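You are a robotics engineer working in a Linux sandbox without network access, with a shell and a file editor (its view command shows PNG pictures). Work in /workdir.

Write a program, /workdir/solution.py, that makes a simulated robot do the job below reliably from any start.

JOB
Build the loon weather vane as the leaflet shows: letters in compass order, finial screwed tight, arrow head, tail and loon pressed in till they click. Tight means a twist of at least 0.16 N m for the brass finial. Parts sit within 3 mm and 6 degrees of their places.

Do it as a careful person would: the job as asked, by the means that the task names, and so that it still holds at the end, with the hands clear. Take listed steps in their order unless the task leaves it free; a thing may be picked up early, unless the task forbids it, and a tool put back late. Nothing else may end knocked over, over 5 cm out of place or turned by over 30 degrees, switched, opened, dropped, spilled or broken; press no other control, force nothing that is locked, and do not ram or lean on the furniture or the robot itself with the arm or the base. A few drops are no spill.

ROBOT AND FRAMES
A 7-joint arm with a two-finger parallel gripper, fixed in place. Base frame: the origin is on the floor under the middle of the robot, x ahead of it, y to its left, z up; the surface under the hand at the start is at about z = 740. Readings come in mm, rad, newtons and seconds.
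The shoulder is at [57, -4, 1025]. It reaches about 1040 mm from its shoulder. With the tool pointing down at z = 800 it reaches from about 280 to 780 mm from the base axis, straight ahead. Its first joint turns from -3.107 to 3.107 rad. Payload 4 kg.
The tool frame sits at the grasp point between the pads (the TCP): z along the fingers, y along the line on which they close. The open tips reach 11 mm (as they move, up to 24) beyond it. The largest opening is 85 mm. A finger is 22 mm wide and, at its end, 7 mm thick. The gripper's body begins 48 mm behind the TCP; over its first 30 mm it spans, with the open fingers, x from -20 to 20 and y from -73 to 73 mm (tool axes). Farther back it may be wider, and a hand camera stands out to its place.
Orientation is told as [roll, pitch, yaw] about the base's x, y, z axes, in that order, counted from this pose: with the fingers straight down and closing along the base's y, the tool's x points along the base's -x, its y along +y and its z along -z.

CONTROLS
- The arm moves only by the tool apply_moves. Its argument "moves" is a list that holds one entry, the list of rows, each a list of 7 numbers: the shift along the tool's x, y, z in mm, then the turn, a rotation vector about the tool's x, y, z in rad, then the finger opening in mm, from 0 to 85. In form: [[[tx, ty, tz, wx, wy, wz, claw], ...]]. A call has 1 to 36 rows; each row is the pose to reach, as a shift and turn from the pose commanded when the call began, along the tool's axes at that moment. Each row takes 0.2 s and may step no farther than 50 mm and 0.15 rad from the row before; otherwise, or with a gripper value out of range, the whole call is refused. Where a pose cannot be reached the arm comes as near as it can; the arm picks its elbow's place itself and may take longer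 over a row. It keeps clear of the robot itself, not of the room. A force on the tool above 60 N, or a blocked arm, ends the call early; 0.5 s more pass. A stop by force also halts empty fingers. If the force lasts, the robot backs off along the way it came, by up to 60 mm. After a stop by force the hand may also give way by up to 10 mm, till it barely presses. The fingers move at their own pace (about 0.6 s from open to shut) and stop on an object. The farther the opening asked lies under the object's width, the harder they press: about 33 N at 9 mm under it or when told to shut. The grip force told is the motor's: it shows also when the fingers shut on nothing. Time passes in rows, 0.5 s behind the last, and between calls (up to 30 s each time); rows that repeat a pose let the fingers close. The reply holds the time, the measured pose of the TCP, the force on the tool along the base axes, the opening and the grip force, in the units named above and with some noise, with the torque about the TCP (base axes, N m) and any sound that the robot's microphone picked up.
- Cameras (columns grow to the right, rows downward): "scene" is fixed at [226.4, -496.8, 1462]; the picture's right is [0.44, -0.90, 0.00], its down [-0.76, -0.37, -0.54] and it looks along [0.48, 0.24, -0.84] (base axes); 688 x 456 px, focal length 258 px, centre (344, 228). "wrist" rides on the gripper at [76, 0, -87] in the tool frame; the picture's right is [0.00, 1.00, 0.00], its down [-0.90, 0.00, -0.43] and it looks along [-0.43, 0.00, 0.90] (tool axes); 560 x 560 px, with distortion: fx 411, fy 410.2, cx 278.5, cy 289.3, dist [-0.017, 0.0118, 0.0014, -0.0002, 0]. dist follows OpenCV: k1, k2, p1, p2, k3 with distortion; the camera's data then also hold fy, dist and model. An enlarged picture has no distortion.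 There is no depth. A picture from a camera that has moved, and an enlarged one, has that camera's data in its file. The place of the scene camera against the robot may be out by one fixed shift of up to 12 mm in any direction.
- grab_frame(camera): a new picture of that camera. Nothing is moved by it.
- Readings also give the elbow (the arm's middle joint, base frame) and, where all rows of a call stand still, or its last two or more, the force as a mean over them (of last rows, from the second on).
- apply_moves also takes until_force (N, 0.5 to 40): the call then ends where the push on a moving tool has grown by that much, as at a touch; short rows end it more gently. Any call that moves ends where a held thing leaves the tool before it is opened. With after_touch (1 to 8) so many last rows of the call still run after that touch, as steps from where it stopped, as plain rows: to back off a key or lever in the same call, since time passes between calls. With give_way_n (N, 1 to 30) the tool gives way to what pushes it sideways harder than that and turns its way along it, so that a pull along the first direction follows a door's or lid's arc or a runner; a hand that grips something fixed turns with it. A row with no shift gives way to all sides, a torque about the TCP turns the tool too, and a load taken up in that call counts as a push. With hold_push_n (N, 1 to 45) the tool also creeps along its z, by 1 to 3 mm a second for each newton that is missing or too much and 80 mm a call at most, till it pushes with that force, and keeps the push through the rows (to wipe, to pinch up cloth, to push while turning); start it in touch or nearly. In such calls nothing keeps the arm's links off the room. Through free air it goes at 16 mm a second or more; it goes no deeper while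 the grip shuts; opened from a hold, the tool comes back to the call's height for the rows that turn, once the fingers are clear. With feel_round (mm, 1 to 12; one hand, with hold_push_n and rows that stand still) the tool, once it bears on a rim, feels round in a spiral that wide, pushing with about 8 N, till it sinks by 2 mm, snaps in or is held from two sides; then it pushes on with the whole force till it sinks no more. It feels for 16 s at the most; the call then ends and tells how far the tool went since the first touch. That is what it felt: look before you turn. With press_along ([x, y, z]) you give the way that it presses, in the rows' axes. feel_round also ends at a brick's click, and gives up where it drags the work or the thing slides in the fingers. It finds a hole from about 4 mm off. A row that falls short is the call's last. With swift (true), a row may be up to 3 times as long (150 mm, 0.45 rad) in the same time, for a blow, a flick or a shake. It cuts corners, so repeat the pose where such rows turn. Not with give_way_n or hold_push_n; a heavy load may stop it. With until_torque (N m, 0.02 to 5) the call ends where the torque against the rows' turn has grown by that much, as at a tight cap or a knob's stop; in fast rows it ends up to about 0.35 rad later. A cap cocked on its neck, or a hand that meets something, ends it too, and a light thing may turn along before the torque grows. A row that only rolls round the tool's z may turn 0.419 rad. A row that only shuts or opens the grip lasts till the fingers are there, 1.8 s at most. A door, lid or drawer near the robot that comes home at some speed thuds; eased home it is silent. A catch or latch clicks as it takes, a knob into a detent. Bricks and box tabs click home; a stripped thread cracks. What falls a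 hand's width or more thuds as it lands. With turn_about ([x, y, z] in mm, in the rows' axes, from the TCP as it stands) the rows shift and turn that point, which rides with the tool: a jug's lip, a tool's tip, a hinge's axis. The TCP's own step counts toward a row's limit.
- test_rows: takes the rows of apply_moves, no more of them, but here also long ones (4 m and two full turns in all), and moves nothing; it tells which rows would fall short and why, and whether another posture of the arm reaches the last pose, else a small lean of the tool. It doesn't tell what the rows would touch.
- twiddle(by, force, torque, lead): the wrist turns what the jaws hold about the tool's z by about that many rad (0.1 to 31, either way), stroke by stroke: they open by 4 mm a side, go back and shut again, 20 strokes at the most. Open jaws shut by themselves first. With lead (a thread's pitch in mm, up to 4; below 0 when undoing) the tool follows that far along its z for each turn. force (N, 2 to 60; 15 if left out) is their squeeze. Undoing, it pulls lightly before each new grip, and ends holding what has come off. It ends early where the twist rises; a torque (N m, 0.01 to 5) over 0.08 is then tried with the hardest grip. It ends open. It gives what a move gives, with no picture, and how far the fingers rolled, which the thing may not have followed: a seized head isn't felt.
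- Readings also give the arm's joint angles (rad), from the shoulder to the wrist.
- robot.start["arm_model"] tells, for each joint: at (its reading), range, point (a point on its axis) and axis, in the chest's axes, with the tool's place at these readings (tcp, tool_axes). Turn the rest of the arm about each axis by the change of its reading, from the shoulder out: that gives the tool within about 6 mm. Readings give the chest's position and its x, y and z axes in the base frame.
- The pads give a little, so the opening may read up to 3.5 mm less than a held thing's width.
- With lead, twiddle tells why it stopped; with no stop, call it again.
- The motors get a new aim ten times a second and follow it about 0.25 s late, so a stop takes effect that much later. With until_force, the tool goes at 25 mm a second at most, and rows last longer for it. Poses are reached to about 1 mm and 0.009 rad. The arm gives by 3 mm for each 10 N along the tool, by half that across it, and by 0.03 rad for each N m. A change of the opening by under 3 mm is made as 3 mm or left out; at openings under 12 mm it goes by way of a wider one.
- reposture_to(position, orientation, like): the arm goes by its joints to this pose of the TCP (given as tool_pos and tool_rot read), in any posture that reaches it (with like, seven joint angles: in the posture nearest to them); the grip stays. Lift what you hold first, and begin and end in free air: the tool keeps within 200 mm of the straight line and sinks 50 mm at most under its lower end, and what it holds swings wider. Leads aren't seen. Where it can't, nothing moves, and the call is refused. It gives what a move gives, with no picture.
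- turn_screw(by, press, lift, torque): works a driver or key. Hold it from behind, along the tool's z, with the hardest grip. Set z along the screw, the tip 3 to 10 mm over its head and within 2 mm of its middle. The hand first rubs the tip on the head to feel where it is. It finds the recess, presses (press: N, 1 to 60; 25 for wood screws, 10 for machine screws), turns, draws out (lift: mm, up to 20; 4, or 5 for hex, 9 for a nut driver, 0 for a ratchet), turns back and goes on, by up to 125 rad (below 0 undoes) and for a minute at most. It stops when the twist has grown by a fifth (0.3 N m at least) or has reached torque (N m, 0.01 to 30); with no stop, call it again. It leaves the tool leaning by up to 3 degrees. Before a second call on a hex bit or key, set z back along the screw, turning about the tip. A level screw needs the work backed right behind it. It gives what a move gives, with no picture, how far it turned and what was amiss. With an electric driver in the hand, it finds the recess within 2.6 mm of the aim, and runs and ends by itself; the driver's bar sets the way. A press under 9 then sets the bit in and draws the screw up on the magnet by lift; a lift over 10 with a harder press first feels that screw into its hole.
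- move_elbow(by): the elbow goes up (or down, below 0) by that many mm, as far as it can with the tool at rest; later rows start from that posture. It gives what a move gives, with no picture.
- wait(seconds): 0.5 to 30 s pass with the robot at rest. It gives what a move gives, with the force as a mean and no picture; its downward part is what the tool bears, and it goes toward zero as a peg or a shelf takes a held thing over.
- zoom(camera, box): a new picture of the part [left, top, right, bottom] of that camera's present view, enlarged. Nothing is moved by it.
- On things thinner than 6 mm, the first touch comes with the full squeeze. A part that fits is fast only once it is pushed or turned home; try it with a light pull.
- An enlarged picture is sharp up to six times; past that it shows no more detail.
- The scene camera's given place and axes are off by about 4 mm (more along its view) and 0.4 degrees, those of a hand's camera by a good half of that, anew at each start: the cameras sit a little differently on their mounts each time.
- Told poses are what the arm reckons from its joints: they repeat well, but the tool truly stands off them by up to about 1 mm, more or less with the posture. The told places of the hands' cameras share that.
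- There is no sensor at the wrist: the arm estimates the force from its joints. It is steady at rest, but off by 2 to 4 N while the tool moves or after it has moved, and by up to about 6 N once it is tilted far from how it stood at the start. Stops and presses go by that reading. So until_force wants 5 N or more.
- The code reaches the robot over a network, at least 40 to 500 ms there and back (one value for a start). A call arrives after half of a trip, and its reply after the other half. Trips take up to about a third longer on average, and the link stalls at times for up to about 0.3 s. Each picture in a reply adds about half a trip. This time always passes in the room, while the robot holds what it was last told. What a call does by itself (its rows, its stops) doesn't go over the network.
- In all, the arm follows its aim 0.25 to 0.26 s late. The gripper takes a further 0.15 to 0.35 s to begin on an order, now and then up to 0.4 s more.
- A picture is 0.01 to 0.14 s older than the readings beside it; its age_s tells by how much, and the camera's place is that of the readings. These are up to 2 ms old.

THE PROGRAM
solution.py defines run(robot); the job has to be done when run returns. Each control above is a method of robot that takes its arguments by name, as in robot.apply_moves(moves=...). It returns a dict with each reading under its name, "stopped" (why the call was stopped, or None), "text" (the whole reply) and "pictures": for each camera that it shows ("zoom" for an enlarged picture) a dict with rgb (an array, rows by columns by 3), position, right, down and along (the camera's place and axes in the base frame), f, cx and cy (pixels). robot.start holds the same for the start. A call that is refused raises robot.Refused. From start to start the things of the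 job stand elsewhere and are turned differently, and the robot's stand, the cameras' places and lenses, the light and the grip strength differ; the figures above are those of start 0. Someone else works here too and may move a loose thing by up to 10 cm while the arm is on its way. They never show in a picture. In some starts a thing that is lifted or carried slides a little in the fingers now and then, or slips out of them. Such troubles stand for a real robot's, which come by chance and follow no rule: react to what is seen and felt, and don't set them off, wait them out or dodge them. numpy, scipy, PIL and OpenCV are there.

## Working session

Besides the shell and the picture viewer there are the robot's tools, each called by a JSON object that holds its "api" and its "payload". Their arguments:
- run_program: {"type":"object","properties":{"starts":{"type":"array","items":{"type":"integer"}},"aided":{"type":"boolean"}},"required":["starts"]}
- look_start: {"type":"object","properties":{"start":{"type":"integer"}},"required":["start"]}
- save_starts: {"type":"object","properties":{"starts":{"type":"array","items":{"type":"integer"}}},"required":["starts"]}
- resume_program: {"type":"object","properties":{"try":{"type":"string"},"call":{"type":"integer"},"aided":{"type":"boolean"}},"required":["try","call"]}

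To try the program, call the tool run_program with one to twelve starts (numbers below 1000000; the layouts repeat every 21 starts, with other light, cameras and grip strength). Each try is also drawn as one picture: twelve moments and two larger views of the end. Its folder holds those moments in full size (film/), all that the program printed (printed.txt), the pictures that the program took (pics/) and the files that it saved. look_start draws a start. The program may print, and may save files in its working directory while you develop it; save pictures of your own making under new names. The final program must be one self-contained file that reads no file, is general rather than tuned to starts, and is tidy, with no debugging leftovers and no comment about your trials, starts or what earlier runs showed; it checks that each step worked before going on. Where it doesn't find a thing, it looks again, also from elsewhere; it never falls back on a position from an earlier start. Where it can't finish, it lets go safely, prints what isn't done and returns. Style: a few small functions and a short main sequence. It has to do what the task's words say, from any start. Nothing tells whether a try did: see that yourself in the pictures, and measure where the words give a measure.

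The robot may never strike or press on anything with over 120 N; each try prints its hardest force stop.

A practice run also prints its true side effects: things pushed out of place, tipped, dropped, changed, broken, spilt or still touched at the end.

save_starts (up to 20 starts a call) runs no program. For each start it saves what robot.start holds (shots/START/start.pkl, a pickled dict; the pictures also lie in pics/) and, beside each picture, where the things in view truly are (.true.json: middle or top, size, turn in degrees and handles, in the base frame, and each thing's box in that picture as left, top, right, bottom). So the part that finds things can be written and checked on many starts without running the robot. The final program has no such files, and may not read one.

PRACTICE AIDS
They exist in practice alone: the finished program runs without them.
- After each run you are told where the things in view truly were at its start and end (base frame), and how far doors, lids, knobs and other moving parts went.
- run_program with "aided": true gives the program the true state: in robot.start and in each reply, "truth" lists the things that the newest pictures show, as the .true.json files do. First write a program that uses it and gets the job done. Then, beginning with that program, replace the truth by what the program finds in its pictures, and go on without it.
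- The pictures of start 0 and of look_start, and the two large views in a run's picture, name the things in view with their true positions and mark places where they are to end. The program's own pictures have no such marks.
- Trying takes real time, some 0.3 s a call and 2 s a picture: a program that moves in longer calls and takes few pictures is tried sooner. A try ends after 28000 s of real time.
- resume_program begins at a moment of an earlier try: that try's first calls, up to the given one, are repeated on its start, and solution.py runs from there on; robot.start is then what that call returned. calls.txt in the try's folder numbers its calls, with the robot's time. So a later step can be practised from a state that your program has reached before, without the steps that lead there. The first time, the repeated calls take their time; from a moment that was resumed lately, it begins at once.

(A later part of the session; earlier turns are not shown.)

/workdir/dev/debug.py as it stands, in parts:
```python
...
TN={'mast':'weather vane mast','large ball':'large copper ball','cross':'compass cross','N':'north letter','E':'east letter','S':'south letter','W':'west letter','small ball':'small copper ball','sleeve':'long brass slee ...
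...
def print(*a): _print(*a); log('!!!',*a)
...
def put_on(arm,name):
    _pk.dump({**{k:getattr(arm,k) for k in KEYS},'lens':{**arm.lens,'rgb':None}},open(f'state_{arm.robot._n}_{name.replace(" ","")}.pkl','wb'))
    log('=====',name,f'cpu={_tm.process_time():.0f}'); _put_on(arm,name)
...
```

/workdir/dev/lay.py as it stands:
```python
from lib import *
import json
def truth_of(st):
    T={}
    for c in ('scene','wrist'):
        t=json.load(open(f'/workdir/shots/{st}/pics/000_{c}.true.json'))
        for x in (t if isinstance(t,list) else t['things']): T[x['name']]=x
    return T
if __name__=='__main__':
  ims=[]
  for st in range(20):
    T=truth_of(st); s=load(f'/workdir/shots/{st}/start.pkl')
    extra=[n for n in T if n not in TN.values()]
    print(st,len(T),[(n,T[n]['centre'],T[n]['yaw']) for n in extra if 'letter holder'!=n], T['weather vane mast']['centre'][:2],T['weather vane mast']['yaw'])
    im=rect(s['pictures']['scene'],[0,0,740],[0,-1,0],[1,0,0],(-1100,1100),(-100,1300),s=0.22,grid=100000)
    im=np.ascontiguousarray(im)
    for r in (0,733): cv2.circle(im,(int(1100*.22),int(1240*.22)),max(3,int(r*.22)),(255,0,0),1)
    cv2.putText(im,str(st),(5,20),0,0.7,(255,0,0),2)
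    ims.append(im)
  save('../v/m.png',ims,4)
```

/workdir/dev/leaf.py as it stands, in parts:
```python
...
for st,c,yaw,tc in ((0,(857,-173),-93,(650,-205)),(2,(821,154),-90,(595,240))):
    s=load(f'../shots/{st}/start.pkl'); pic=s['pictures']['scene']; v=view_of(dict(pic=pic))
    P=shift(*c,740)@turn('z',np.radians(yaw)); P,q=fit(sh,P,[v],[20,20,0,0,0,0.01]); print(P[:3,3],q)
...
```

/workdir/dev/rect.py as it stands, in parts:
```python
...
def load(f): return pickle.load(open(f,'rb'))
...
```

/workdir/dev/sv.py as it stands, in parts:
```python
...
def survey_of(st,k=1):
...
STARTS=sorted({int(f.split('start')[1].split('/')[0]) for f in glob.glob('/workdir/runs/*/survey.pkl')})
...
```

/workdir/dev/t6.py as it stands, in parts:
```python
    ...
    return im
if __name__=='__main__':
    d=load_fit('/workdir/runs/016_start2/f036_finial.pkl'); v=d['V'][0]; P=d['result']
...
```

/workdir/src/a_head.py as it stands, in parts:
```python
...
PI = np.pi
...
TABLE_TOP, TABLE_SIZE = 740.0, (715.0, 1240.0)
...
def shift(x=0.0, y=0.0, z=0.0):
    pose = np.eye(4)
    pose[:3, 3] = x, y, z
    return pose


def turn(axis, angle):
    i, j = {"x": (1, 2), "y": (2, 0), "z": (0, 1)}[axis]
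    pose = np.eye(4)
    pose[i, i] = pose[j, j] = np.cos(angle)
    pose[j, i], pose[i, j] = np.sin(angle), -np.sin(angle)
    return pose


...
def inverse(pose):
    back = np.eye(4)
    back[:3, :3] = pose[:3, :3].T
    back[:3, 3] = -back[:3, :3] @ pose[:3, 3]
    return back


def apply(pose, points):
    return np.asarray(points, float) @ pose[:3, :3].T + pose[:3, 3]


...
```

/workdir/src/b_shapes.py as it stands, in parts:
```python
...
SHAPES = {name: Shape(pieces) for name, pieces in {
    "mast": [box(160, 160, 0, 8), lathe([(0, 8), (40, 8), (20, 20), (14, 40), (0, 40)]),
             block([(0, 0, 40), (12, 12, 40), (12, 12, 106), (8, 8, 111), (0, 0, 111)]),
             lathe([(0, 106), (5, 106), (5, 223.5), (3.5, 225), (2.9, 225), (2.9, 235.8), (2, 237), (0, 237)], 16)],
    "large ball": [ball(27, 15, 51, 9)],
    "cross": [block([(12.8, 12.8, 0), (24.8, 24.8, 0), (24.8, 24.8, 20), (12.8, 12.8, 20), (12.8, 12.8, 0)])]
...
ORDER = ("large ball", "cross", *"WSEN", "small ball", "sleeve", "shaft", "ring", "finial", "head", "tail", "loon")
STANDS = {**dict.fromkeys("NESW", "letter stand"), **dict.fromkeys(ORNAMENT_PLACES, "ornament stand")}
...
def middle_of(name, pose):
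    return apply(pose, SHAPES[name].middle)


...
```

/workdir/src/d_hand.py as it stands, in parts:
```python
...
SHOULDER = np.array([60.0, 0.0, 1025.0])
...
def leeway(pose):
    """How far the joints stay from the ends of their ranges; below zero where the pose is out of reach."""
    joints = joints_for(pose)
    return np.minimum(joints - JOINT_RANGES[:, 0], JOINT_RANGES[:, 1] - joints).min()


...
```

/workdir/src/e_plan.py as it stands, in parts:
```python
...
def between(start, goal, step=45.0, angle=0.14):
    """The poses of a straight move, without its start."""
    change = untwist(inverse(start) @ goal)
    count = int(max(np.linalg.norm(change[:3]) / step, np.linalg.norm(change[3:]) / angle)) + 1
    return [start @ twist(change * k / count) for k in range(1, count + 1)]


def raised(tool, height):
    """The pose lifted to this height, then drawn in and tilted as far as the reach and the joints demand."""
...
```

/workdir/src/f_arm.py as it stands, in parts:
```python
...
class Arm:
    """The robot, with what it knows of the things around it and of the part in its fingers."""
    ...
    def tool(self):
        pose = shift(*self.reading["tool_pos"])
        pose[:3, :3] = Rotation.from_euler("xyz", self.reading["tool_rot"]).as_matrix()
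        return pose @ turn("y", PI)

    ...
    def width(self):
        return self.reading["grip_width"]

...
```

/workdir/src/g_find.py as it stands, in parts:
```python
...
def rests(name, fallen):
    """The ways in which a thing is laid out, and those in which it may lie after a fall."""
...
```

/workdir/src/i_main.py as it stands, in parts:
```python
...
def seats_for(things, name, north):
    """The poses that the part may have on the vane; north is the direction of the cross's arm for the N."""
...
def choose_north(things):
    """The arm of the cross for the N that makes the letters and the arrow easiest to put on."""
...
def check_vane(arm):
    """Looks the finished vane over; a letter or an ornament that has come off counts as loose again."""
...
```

```bash
cd /workdir && cat dev/p1.py; python - <<'E'
import pickle
print(pickle.load(open('/workdir/dev/places.pkl','rb')))
E
ls shots; ls shots/3 shots/3/pics; python -c "
import json;d=json.load(open('/workdir/shots/3/pics/000_scene.true.json'));print(str(d)[:1500])"
```

```text
from sv import *
import sys
exec(open('debug.py').read())
log=lambda *a:None
class A: pass
for st in map(int,sys.argv[1:]):
    TRUTH.clear(); TRUTH.update(truth_of(st)); t0=time.time()
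    if st in STARTS: TRUTH.update(survey_of(st)[1])
    tb,lf=PLACES[st]; A.things={}; aided_things(A,tb,lf); th=A.things
    if 'finial' in th: th['finial']=shift(*TRUTH[TN['finial']]['centre'][:2],740)@turn('z',np.radians(TRUTH[TN['finial']]['yaw']))@shift(*-middle_of('finial',rests('finial',0)[0])[:2])@rests('finial',0)[0]
    north=choose_north(th); out=[f'{time.time()-t0:.0f}s']
    for n in ORDER:
        if n not in th: out.append(n+' ?'); continue
        for k in range(4):
            m=direct_move(th,n,north)
            if m: out.append(f'{n[:5]} {m.cost:.1f}/{np.degrees(np.arcsin(m.grasp.tool[2,0])):.0f}'+('e' if n in 'NESW' and m.grasp.width>9 else '')); break
            try: m=choose_detour(th,n,lambda t:direct_move(t,n,north))
            except Setback: out.append(n+' FAIL'); break
            th[n]=placing(Obstacles(th,n),m.seats,m.grasp,25)[1]; out.append(f'[{n[:5]} {"up" if th[n][2,2]>.9 else "turn"} {m.cost:.1f}]')
        th[n]=seats_for(th,n,north)[0]
    print(st,' '.join(out),f'{time.time()-t0:.0f}s',flush=True)
{0: ((np.float64(650.0), np.float64(-230.0), np.float64(0.0)), (np.float64(858.0), np.float64(-171.0), np.float64(-92.76354929733358))), 1: ((np.float64(750.0), np.float64(220.0), np.float64(0.0)), (np.float64(966.0), np.float64(150.0), np.float64(-90.31456500829688))), 2: ((np.float64(600.0), np.float64(220.0), np.float64(0.0)), (np.float64(824.0), np.float64(154.0), np.float64(-89.37754427716386))), 3: ((np.float64(650.0), np.float64(270.0), np.float64(0.0)), (np.float64(882.0), np.float64(204.0), np.float64(-89.7078996808712))), 4: ((np.float64(590.0), np.float64(320.0), np.float64(0.0)), (np.float64(815.0), np.float64(365.0), np.float64(-87.32543221549058))), 5: ((np.float64(622.0), np.float64(-311.0), np.float64(-0.7853981633974483)),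 (np.float64(810.0), np.float64(-485.0), np.float64(-135.5802806164367))), 6: ((np.float64(693.0), np.float64(-438.0), np.float64(-0.7853981633974483)), (np.float64(812.0), np.float64(-648.0), np.float64(-135.1379061305087))), 7: ((np.float64(537.0), np.float64(509.0), np.float64(0.7853981633974483)), (np.float64(679.0), np.float64(683.0), np.float64(-49.00651176064685))), 8: ((np.float64(790.0), np.float64(120.0), np.float64(0.0)), (np.float64(1008.0), np.float64(177.0), np.float64(-94.6467548806877))), 9: ((np.float64(629.0), np.float64(-357.0), np.float64(-0.767944870877505)), (np.float64(731.0), np.float64(-649.0), np.float64(-48.384196890660675))), 10: ((np.float64(718.0), np.float64(-182.0), np.float64(-0.8028514559173916)), (np.float64(761.0), np.float64(-532.0), np.float64(-41.044345919399326))), 11: ((np.float64(640.0), np.float64(280.0), np.float64(0.0)), (np.float64(873.0), np.float64(314.0), np.float64(-87.80641169005533))), 12: ((np.float64(537.0), np.float64(-509.0), np.float64(-0.7853981633974483)), (np.float64(711.0), np.float64(-663.0), np.float64(43.10178964786267))), 13: ((np.float64(740.0), np.float64(-130.0), np.float64(0.0)), (np.float64(956.0), np.float64(-133.0), np.float64(-89.26632683674129))), 14: ((np.float64(740.0), np.float64(230.0), np.float64(0.0)), (np.float64(936.0), np.float64(218.0), np.float64(-96.64784221546648))), 15: ((np.float64(690.0), np.float64(320.0), np.float64(0.0)), (np.float64(862.0), np.float64(339.0), np.float64(86.8052840770567))), 16: ((np.float64(622.0), np.float64(-354.0), np.float64(-0.7853981633974483)), (np.float64(767.0), np.float64(-507.0), np.float64(-135.2100772903943))), 17: ((np.float64(467.0), np.float64(509.0), np.float64(0.7853981633974483)), (np.float64(576.0), np.float64(707.0), np.float64(-47.016814467961325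))), 18: ((np.float64(544.0), np.float64(587.0), np.float64(0.7853981633974483)), (np.float64(627.0), np.float64(814.0), np.float64(-41.542457434720596))), 19: ((np.float64(658.0), np.float64(-403.0), np.float64(-0.7853981633974483)), (np.float64(851.0), np.float64(-453.0), np.float64(14.922148922813822)))}
0
1
10
11
12
13
14
15
16
17
18
19
2
3
4
5
6
7
8
9
shots/3:
pics
start.pkl

shots/3/pics:
000_scene.json
000_scene.png
000_scene.true.json
000_wrist.json
000_wrist.png
000_wrist.true.json
{'time_s': 0.0, 'things': [{'name': 'weather vane mast', 'centre': [583.0, 379.0, 858.0], 'size': [160.0, 160.0, 237.0], 'yaw': -142.0, 'tilt': 0, 'foot_top_z': [740.0, 977.0], 'box': [194, 250, 267, 323]}, {'name': 'large copper ball', 'centre': [391.0, 202.0, 765.0], 'size': [53.0, 51.0, 51.0], 'yaw': -66.0, 'tilt': 0, 'foot_top_z': [740.0, 791.0], 'box': [292, 230, 307, 245]}, {'name': 'compass cross', 'centre': [594.0, 688.0, 750.0], 'size': [216.0, 216.0, 20.0], 'yaw': 13.0, 'tilt': 0, 'foot_top_z': [740.0, 760.0], 'box': [138, 358, 238, 456]}, {'name': 'north letter', 'centre': [354.0, 480.0, 780.0], 'size': [34.0, 9.0, 61.0], 'yaw': -83.0, 'tilt': 0, 'foot_top_z': [750.0, 811.0], 'box': [295, 309, 301, 325]}, {'name': 'east letter', 'centre': [338.0, 619.0, 780.0], 'size': [34.0, 9.0, 61.0], 'yaw': -83.0, 'tilt': 0, 'foot_top_z': [750.0, 811.0], 'box': [293, 368, 301, 386]}, {'name': 'south letter', 'centre': [363.0, 410.0, 780.0], 'size': [34.0, 9.0, 61.0], 'yaw': -83.0, 'tilt': 0, 'foot_top_z': [750.0, 811.0], 'box': [296, 284, 302, 301]}, {'name': 'west letter', 'centre': [346.0, 549.0, 781.0], 'size': [46.0, 9.0, 62.0], 'yaw': -83.0, 'tilt': 0, 'foot_top_z': [750.0, 812.0], 'box': [294, 334, 301, 354]}, {'name': 'small copper ball', 'centre': [590.0, 219.0, 758.0], 'size':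 [38.0, 36.0, 35.0], 'yaw': 0.0, 'tilt': 0, 'foot_top_z': [740.0, 775.0], 'box': [238, 236, 250, 247]}, {'name': 'long brass sleeve', 'centre': [420.0, 56.0, 761.0], 'size': [20.0, 20.0, 41.0], 'y
```

```bash
cd /workdir/dev && cat sv.py | head -30; cat > p2.py <<'E'
# ideal-robot planner test
from sv import *
import sys
PLACES=pickle.load(open('places.pkl','rb'))
def world(st):
    T=dict(truth_of(st))
    if st in STARTS: T.update(survey_of(st)[1])
    tb,lf=PLACES[st]; table=shift(tb[0],tb[1],740)@turn('z',tb[2]); y=apply(inverse(table),(lf[0],lf[1],740))[1]
    th={'table':table,'leaflet':table@shift(220,np.clip(y,-80,80))@turn('z',-PI/2)}
    for n,k in TN.items():
        if k not in T: continue
        t=T[k]; r=rests(n,False)[0]; R=turn('z',np.radians(t['yaw']+(90 if n=='finial' else 0)))@r
        th[n]=shift(*t['centre'][:2],740)@shift(*-middle_of(n,R)[:2])@R
        if n in STANDS: th[f'{STANDS[n]}:{n}']=th[n]
    return th
class Ideal(Arm):
    def __init__(s,st):
        class R: start=load(f'../shots/{st}/start.pkl')
        Arm.__init__(s,R); s.t=0; s.reading=dict(s.reading); s.low=99
    def put(s,T):
        s.reading['tool_pos']=T[:3,3]; s.reading['tool_rot']=Rotation.from_matrix((T@turn('y',PI))[:3,:3]).as_euler('xyz')
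        if s.held: s.things[s.held]=T@s.in_hand
    def follow(s,tools,**o):
        tools=[st for a,b in zip([s.tool]+tools,tools) for st in between(a,b,48,.145)]
        w=min(leeway(t) for t in tools) if tools else 1
        if w<-0.02 and s.t: OUT.append(f'<leeway {w:.2f} {s.held}>')
        s.t+=.2*len(tools)+1.3
        if tools: s.put(tools[-1])
        return True
    def raise_elbow(s): pass
    def rise(s): s.put(raised(s.tool,1160))
    def grip(s,o): s.reading['grip_width']=min(o,85) if o else GW[0]
    def command(s,*a,**k): s.reading['stopped']='twist'; s.sounds+='snap'; return True
    def look(s,*a): return None
GW=[0]; OUT=[]
def measure(*a,**k): return True
def measure_held(arm): return True
def fit(shape,pose,views,*a,**k):
    if len(views)<2: OUT.append(f'<{len(views)} peeks>')
    return pose,1
def take_hold(arm,name,grasp): arm.held,arm.in_hand=name,inverse(grasp.tool); arm.things[name]=arm.tool@arm.in_hand
def press_home(arm): return True
_bd=bring_down
def bring_down(arm,seat,depth,force): _bd(arm,seat,depth,force); arm.put(seat@inverse(arm.in_hand)); return 0
_rf=reach_for
def reach_for(arm,name,g): GW[0]=g.width; _rf(arm,name,g)
_pick=pick
def pick(arm,n,m):
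    OUT.append(f'{n[:5]} {m.cost:.1f}/{np.degrees(np.arcsin(m.grasp.tool[2,0])):.0f}'+('e' if n in STANDS and m.grasp.width>12 else '')); _pick(arm,n,m)
if __name__=='__main__':
  for st in map(int,sys.argv[1:]):
    arm=Ideal(st); arm.things=world(st); t0=time.process_time(); OUT.clear(); arm.rise(); arm.north=choose_north(arm.things)
    for n in ORDER:
        try: put_on(arm,n)
        except Setback as e:
            OUT.append(f'**{e}**'); arm.held=None; arm.things[n]=seats_for(arm.things,n,arm.north)[0]; arm.built.append(n); arm.rise()
    try: check_vane(arm)
    except Setback as e: OUT.append(f'**{e}**')
    print(st,' '.join(OUT),f'| {arm.t:.0f}s cpu {time.process_time()-t0:.0f}s',flush=True)
E
(OMP_NUM_THREADS=1 python p2.py 0 1 2 3 4 5 6 7 8 9 > /tmp/p2a.txt 2>&1 & OMP_NUM_THREADS=1 python p2.py 10 11 12 13 14 15 16 17 18 19 > /tmp/p2b.txt 2>&1; wait); cat /tmp/p2a.txt /tmp/p2b.txt
```

```text
from lay import *
def mosaic(v,k):
    T=[View(cv2.imdecode(t[0],1),np.eye(4),t[1],(t[2]-.5,t[3]-.5)) for t in v['tiles']]; n=int(len(T)**.5)
    # equalise exposure from the seams
    A=[np.r_[np.ones(n*n)]*.1]; b=[np.zeros(3)]
    L=[np.log(t.rgb.astype(np.float32)+1) for t in T]
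    for i in range(n):
        for j in range(n):
            a=i*n+j
            if j+1<n: r=np.zeros(n*n); r[a]=1; r[a+1]=-1; A.append(r); b.append(np.median(L[a+1][:,0]-L[a][:,-1],0))
            if i+1<n: r=np.zeros(n*n); r[a]=1; r[a+n]=-1; A.append(r); b.append(np.median(L[a+n][0]-L[a][-1],0))
    g=np.exp(np.linalg.lstsq(np.array(A),np.array(b),rcond=None)[0])
    f=T[4].focal; c=T[4].centre+560; N=560*n
    u=np.stack(np.meshgrid(np.arange(N),np.arange(N)),-1); ray=(u-c)/f
    im=np.zeros((N,N,3),np.float32); best=np.full((N,N),-1e9)
    for t,gg in zip(T,g):
        px=t.centre+t.focal*ray; m=np.minimum(px,559-px).min(-1); ok=m>best
        im[ok]=(sample(t.rgb,px)*gg)[ok]; best=np.maximum(best,m)
    return np.clip(im,0,255).astype(np.uint8),f,c
def survey_of(st,k=1):
    f=sorted(glob.glob(f'/workdir/runs/*_start{st}/survey.pkl'))[-1]; cache=f[:-4]+'_m.pk'
    if not os.path.exists(cache):
        d=pickle.load(open(f,'rb'))
        for v in d['views']: v['m']=mosaic(v,3); del v['tiles']
        pickle.dump(d,open(cache,'wb'))
    d=pickle.load(open(cache,'rb')); V=[]
    for v in d['views']:
        im,f_,c=v['m']; s=k/3
        if s!=1: im=cv2.resize(im,None,fx=s,fy=s,interpolation=cv2.INTER_AREA)
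        w=View(im,v['camera'],f_*s,(c+.5)*s-.5); w.screens=apply(v['tool'],fingers_at(85).triangles); w.hand=[apply(v['tool'],g) for g in fingers_at(85).groups]; V.append(w)
Traceback (most recent call last):
  File "/workdir/dev/p2.py", line 54, in <module>
    try: put_on(arm,n)
         ~~~~~~^^^^^^^
  File "/workdir/src/i_main.py", line 187, in put_on
    fetch(arm, name)
    ~~~~~^^^^^^^^^^^
  File "/workdir/src/i_main.py", line 58, in fetch
    return pick(arm, name, move)
  File "/workdir/src/h_job.py", line 78, in pick
    reach_for(arm, name, move.grasp)
    ~~~~~~~~~^^^^^^^^^^^^^^^^^^^^^^^
  File "/workdir/src/h_job.py", line 61, in reach_for
    aim_at(arm, name, 10)
    ~~~~~~^^^^^^^^^^^^^^^
  File "/workdir/src/h_job.py", line 53, in aim_at
    if not measure(arm, name, (reach, reach, 0, 0, 0, 0 if name in ROUND and upright(arm.things[name]) else 0.1)):
           ~~~~~~~^^^^^^^^^^^^^^^^^^^^^^^^^^^^^^^^^^^^^^^^^^^^^^^^^^^^^^^^^^^^^^^^^^^^^^^^^^^^^^^^^^^^^^^^^^^^^^^
  File "/workdir/src/h_job.py", line 12, in measure
    pose, share = fit(shape, pose, [view], spread, frame)
                  ~~~^^^^^^^^^^^^^^^^^^^^^^^^^^^^^^^^^^^^
  File "/workdir/src/c_vision.py", line 189, in fit
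    for votes, peak in rough_fit(shape, nudged(pose, frame, (0, 0, 0, *start)), views, search, frame)]
                       ~~~~~~~~~^^^^^^^^^^^^^^^^^^^^^^^^^^^^^^^^^^^^^^^^^^^^^^^^^^^^^^^^^^^^^^^^^^^^^
  File "/workdir/src/c_vision.py", line 127, in rough_fit
    edges = [(view, *outline(shape, pose, view, 300)) for view in views]
                     ~~~~~~~^^^^^^^^^^^^^^^^^^^^^^^^
  File "/workdir/src/c_vision.py", line 52, in outline
    sight = apply(inverse(pose), view.eye) - a
                                 ^^^^^^^^
AttributeError: 'NoneType' object has no attribute 'eye'
Traceback (most recent call last):
  File "/workdir/dev/p2.py", line 54, in <module>
    try: put_on(arm,n)
         ~~~~~~^^^^^^^
  File "/workdir/src/i_main.py", line 187, in put_on
    fetch(arm, name)
    ~~~~~^^^^^^^^^^^
  File "/workdir/src/i_main.py", line 58, in fetch
    return pick(arm, name, move)
  File "/workdir/src/h_job.py", line 78, in pick
    reach_for(arm, name, move.grasp)
    ~~~~~~~~~^^^^^^^^^^^^^^^^^^^^^^^
  File "/workdir/src/h_job.py", line 61, in reach_for
    aim_at(arm, name, 10)
    ~~~~~~^^^^^^^^^^^^^^^
  File "/workdir/src/h_job.py", line 53, in aim_at
    if not measure(arm, name, (reach, reach, 0, 0, 0, 0 if name in ROUND and upright(arm.things[name]) else 0.1)):
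           ~~~~~~~^^^^^^^^^^^^^^^^^^^^^^^^^^^^^^^^^^^^^^^^^^^^^^^^^^^^^^^^^^^^^^^^^^^^^^^^^^^^^^^^^^^^^^^^^^^^^^^
  File "/workdir/src/h_job.py", line 12, in measure
    pose, share = fit(shape, pose, [view], spread, frame)
                  ~~~^^^^^^^^^^^^^^^^^^^^^^^^^^^^^^^^^^^^
  File "/workdir/src/c_vision.py", line 189, in fit
    for votes, peak in rough_fit(shape, nudged(pose, frame, (0, 0, 0, *start)), views, search, frame)]
                       ~~~~~~~~~^^^^^^^^^^^^^^^^^^^^^^^^^^^^^^^^^^^^^^^^^^^^^^^^^^^^^^^^^^^^^^^^^^^^^
  File "/workdir/src/c_vision.py", line 127, in rough_fit
    edges = [(view, *outline(shape, pose, view, 300)) for view in views]
                     ~~~~~~~^^^^^^^^^^^^^^^^^^^^^^^^
  File "/workdir/src/c_vision.py", line 52, in outline
    sight = apply(inverse(pose), view.eye) - a
                                 ^^^^^^^^
AttributeError: 'NoneType' object has no attribute 'eye'
```

```bash
cd /workdir/dev && sed -i 's/^from sv import \*/from sv import truth_of,STARTS,survey_of\nexec(open("lib.py").read())/' p2.py && (OMP_NUM_THREADS=1 python p2.py 0 1 2 3 4 5 6 7 8 9 > /tmp/p2a.txt 2>&1 & OMP_NUM_THREADS=1 python p2.py 10 11 12 13 14 15 16 17 18 19 > /tmp/p2b.txt 2>&1; wait); cat /tmp/p2a.txt /tmp/p2b.txt
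```

```text
0 large 0.7/52 cross 1.4/-7 W 0.6/7 S 0.9/7 E 0.5/0 N 0.7/0 small 0.5/30 sleev 0.8/22 shaft 0.8/15 ring 0.9/0 finia 1.8/52 finia 0.6/0 head 1.4/15 tail 1.3/0 loon 0.5/0 | 478s cpu 22s
1 large 0.2/60 cross 1.4/-7 W 0.3/0 S 0.5/7 E 0.3/0 N 0.3/0 small 0.6/30 sleev 0.8/22 shaft 0.5/0 ring 1.2/0 finia 1.1/60 finia 0.6/0 head 1.3/0 tail 1.5/22 loon 0.5/0 | 494s cpu 21s
2 large 1.0/52 cross 1.6/30 W 0.3/0 S 0.3/0 E 0.5/0 N 0.4/0 small 2.2/22 sleev 1.1/15 shaft 0.5/0 ring 1.6/-15 finia 1.5/60 finia 0.6/0 head 1.3/0 tail 1.5/7 loon 0.6/0 | 512s cpu 20s
3 large 0.5/52 cross 1.9/30 W 1.0/7 S 0.3/0 E 0.5/7 N 0.3/0 small 0.7/30 sleev 1.1/7 shaft 0.5/0 ring 1.5/15 finia 2.3/82 finia 1.5/67 finia 0.8/0 head 1.3/0 tail 1.6/22 loon 0.5/0 | 491s cpu 27s
4 large 0.4/52 cross 1.4/-7 W 0.3/0 S 0.3/0 E 0.5/7 N 0.5/0 small 1.4/30 sleev 1.3/67 **no clear way for the arm** shaft 0.5/0 ring 2.0/-15 **no clear way for the arm** **the finial lies where no grasp leads on** head 1.3/0 tail 1.5/15 loon 0.5/0 | 403s cpu 28s
5 large 0.4/60 cross 2.0/22 W 0.4/0 S 0.5/7 E 0.3/0 N 1.0/15 small 0.6/30 sleev 0.8/30 shaft 0.6/0 ring 1.0/0 <1 peeks> finia 1.1/60 finia 0.9/0 head 1.3/0 tail 1.5/22 loon 0.6/0 | 475s cpu 25s
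6 large 0.3/60 cross 1.7/22 <1 peeks> W 1.2/15 S 0.8/7 <1 peeks> E 0.5/7 N 0.3/0 small 0.6/30 sleev 0.8/22 shaft 0.7/0 ring 1.3/7 finia 3.2/89 finia 1.6/67 finia 4.3/3 head 1.3/0 tail 1.8/30 loon 0.5/0 | 489s cpu 28s
7 large 0.2/60 cross 1.5/30 W 1.0/15 S 0.3/0 E 0.4/0 N 0.5/7 small 0.8/30 sleev 0.8/22 shaft 1.1/30 ring 1.1/0 finia 2.5/-74 finia 1.1/60 finia 1.0/0 head 1.3/0 tail 1.6/22 loon 0.5/0 | 515s cpu 25s
8 large 0.4/52 cross 1.7/-15 W 0.3/0 S 0.5/7 E 0.4/0 N 0.6/7 small 0.6/30 sleev 1.0/7 shaft 0.8/15 ring 1.7/15 finia 1.1/89 finia 1.6/67 finia 0.7/0 head 1.3/0 tail 1.4/15 loon 0.5/0 | 505s cpu 23s
9 large 0.4/52 cross 1.5/30 W 0.3/0 S 0.3/0 E 0.3/0 N 0.5/7 small 0.9/30 sleev 0.8/22 shaft 0.5/0 ring 1.2/0 finia 1.8/60 finia 0.6/0 head 1.3/0 tail 1.4/15 loon 0.5/0 | 491s cpu 29s
10 large 0.3/60 cross 1.5/-15 W 0.5/7 S 0.3/0 E 1.4/22 N 0.4/0 small 1.0/30 sleev 0.8/30 shaft 0.5/0 ring 1.4/15 finia 1.2/37 finia 0.6/0 head 1.3/0 tail 1.5/22 loon 0.5/0 | 491s cpu 19s
11 large 0.6/60 cross 1.4/-7 W 0.3/0 S 0.3/0 E 0.5/7 N 0.5/0 small 1.2/30 sleev 0.8/30 shaft 0.5/0 ring 0.9/0 **the finial lies where no grasp leads on** head 1.3/0 tail 1.4/7 loon 0.5/0 | 449s cpu 29s
12 large 0.8/52 cross 1.4/-7 W 0.3/0 S 0.5/7 E 0.3/0 N 0.3/0 small 0.6/30 sleev 2.0/60 shaft 1.1/15 ring 0.9/0 finia 2.5/89 finia 1.3/45 finia 0.6/0 head 1.4/7 tail 1.6/15 loon 0.5/0 | 523s cpu 27s
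13 large 0.3/52 cross 1.4/-7 W 0.4/0 S 0.6/7 E 0.4/0 N 0.6/7 small 0.5/30 sleev 0.8/22 shaft 0.5/0 **can't find the ring** finia 1.3/89 finia 1.3/60 finia 0.7/0 head 1.5/15 tail 2.1/-15 **no clear way for the arm** loon 0.7/7 | 450s cpu 21s
14 large 0.7/52 cross 1.8/30 W 1.0/15 S 0.8/7 E 1.0/22 N 0.3/0 small 0.5/30 sleev 0.9/22 shaft 0.6/0 ring 1.3/7 finia 1.6/37 finia 3.3/3 head 1.3/0 tail 1.8/30 loon 0.5/0 | 482s cpu 23s
15 large 1.0/52 cross 1.4/-7 W 0.8/7 S 0.3/0 E 0.7/15 N 0.3/0 small 0.5/30 sleev 0.8/30 shaft 0.5/0 ring 1.0/0 **the finial lies where no grasp leads on** head 1.3/0 tail 1.5/22 loon 0.5/0 | 435s cpu 27s
16 large 1.0/52 cross 1.4/-7 W 0.3/0 S 0.5/7 E 0.3/0 N 1.1/15 small 0.6/30 sleev 0.8/22 shaft 0.9/15 ring 1.3/7 **the finial lies where no grasp leads on** head 1.4/0 tail 1.5/22 loon 0.6/0 | 434s cpu 35s
17 large 0.6/52 cross 1.4/-7 W 0.3/0 S 1.1/15 E 0.3/0 N 0.5/7 small 0.7/30 sleev 0.8/30 shaft 0.9/15 ring 1.2/0 finia 1.1/60 finia 0.9/0 head 1.4/0 tail 5.5/-7e loon 1.3/7 | 519s cpu 23s
18 large 0.2/60 cross 1.4/-7 W 0.3/0 S 0.3/0 E 0.5/7 N 0.3/0 small 0.7/30 sleev 0.8/15 **the shaft lies where no grasp leads on** ring 0.8/0 finia 1.9/52 finia 0.6/0 head 1.3/0 tail 1.4/7 loon 0.5/0 | 434s cpu 23s
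19 large 0.3/60 cross 1.4/-7 W 0.5/7 S 0.3/0 E 0.3/0 N 1.0/7 small 0.6/30 sleev 0.9/22 **the shaft lies where no grasp leads on** ring 1.0/0 **the finial lies where no grasp leads on** head 1.3/0 tail 1.5/22 loon 0.5/0 | 404s cpu 30s
```

```bash
cd /workdir/dev && cat > p3.py <<'E'
exec(open('p2.py').read().split("if __name__")[0])
def draw(th,label,tools=()):
    k=.42; im=np.full((760,640,3),255,np.uint8); px=lambda p:np.round(np.stack([(p[...,0]+100)*k+20,380-p[...,1]*k*1+np.clip(th['table'][1,3],-300,300)*k*.8],-1)).astype(np.int32)
    cv2.polylines(im,[px(apply(th['table'],np.array([(1,1,0),(-1,1,0),(-1,-1,0),(1,-1,0)])*(*np.array(TABLE_SIZE)/2,0)))],1,(0,0,0))
    cv2.polylines(im,[px(apply(th['table'],np.array([(-1,1,0),(1,1,0),(1,-1,0)])*(*np.array(TABLE_SIZE)/2,0)))],0,(0,0,255),2)
    for r in (5,300,500,700): cv2.circle(im,tuple(map(int,px(SHOULDER))),int(r*k),(200,200,200))
    for n,p in th.items():
        if n=='table': continue
        for piece in SHAPES[n.split(':')[0]].pieces: cv2.fillConvexPoly(im,cv2.convexHull(px(apply(p,piece.reshape(-1,3)))),(150,200,220) if ':' in n else (0,0,255) if n=='finial' else (90,90,90)) if ':' not in n else cv2.polylines(im,[cv2.convexHull(px(apply(p,piece.reshape(-1,3))))],1,(0,150,200))
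        if ':' not in n: cv2.putText(im,n[:5],tuple(map(int,px(p[:3,3])+(6,-6))),0,.4,(200,0,0))
    if 'finial' in th: cv2.line(im,*[tuple(map(int,px(apply(th['finial'],(0,0,z))))) for z in (0,90)],(0,0,255))
    cv2.putText(im,label,(5,20),0,.7,(0,0,0),2); return im
if __name__=='__main__':
    ims=[draw(world(st),str(st)) for st in map(int,sys.argv[1:])]; ims+=[ims[0]*0]*(-len(ims)%3)
    cv2.imwrite('/tmp/m.png',np.concatenate([np.concatenate(ims[i:i+3],1) for i in range(0,len(ims),3)]))
E
python p3.py 4 11 15 16 18 19
```

```text
(no output)
```

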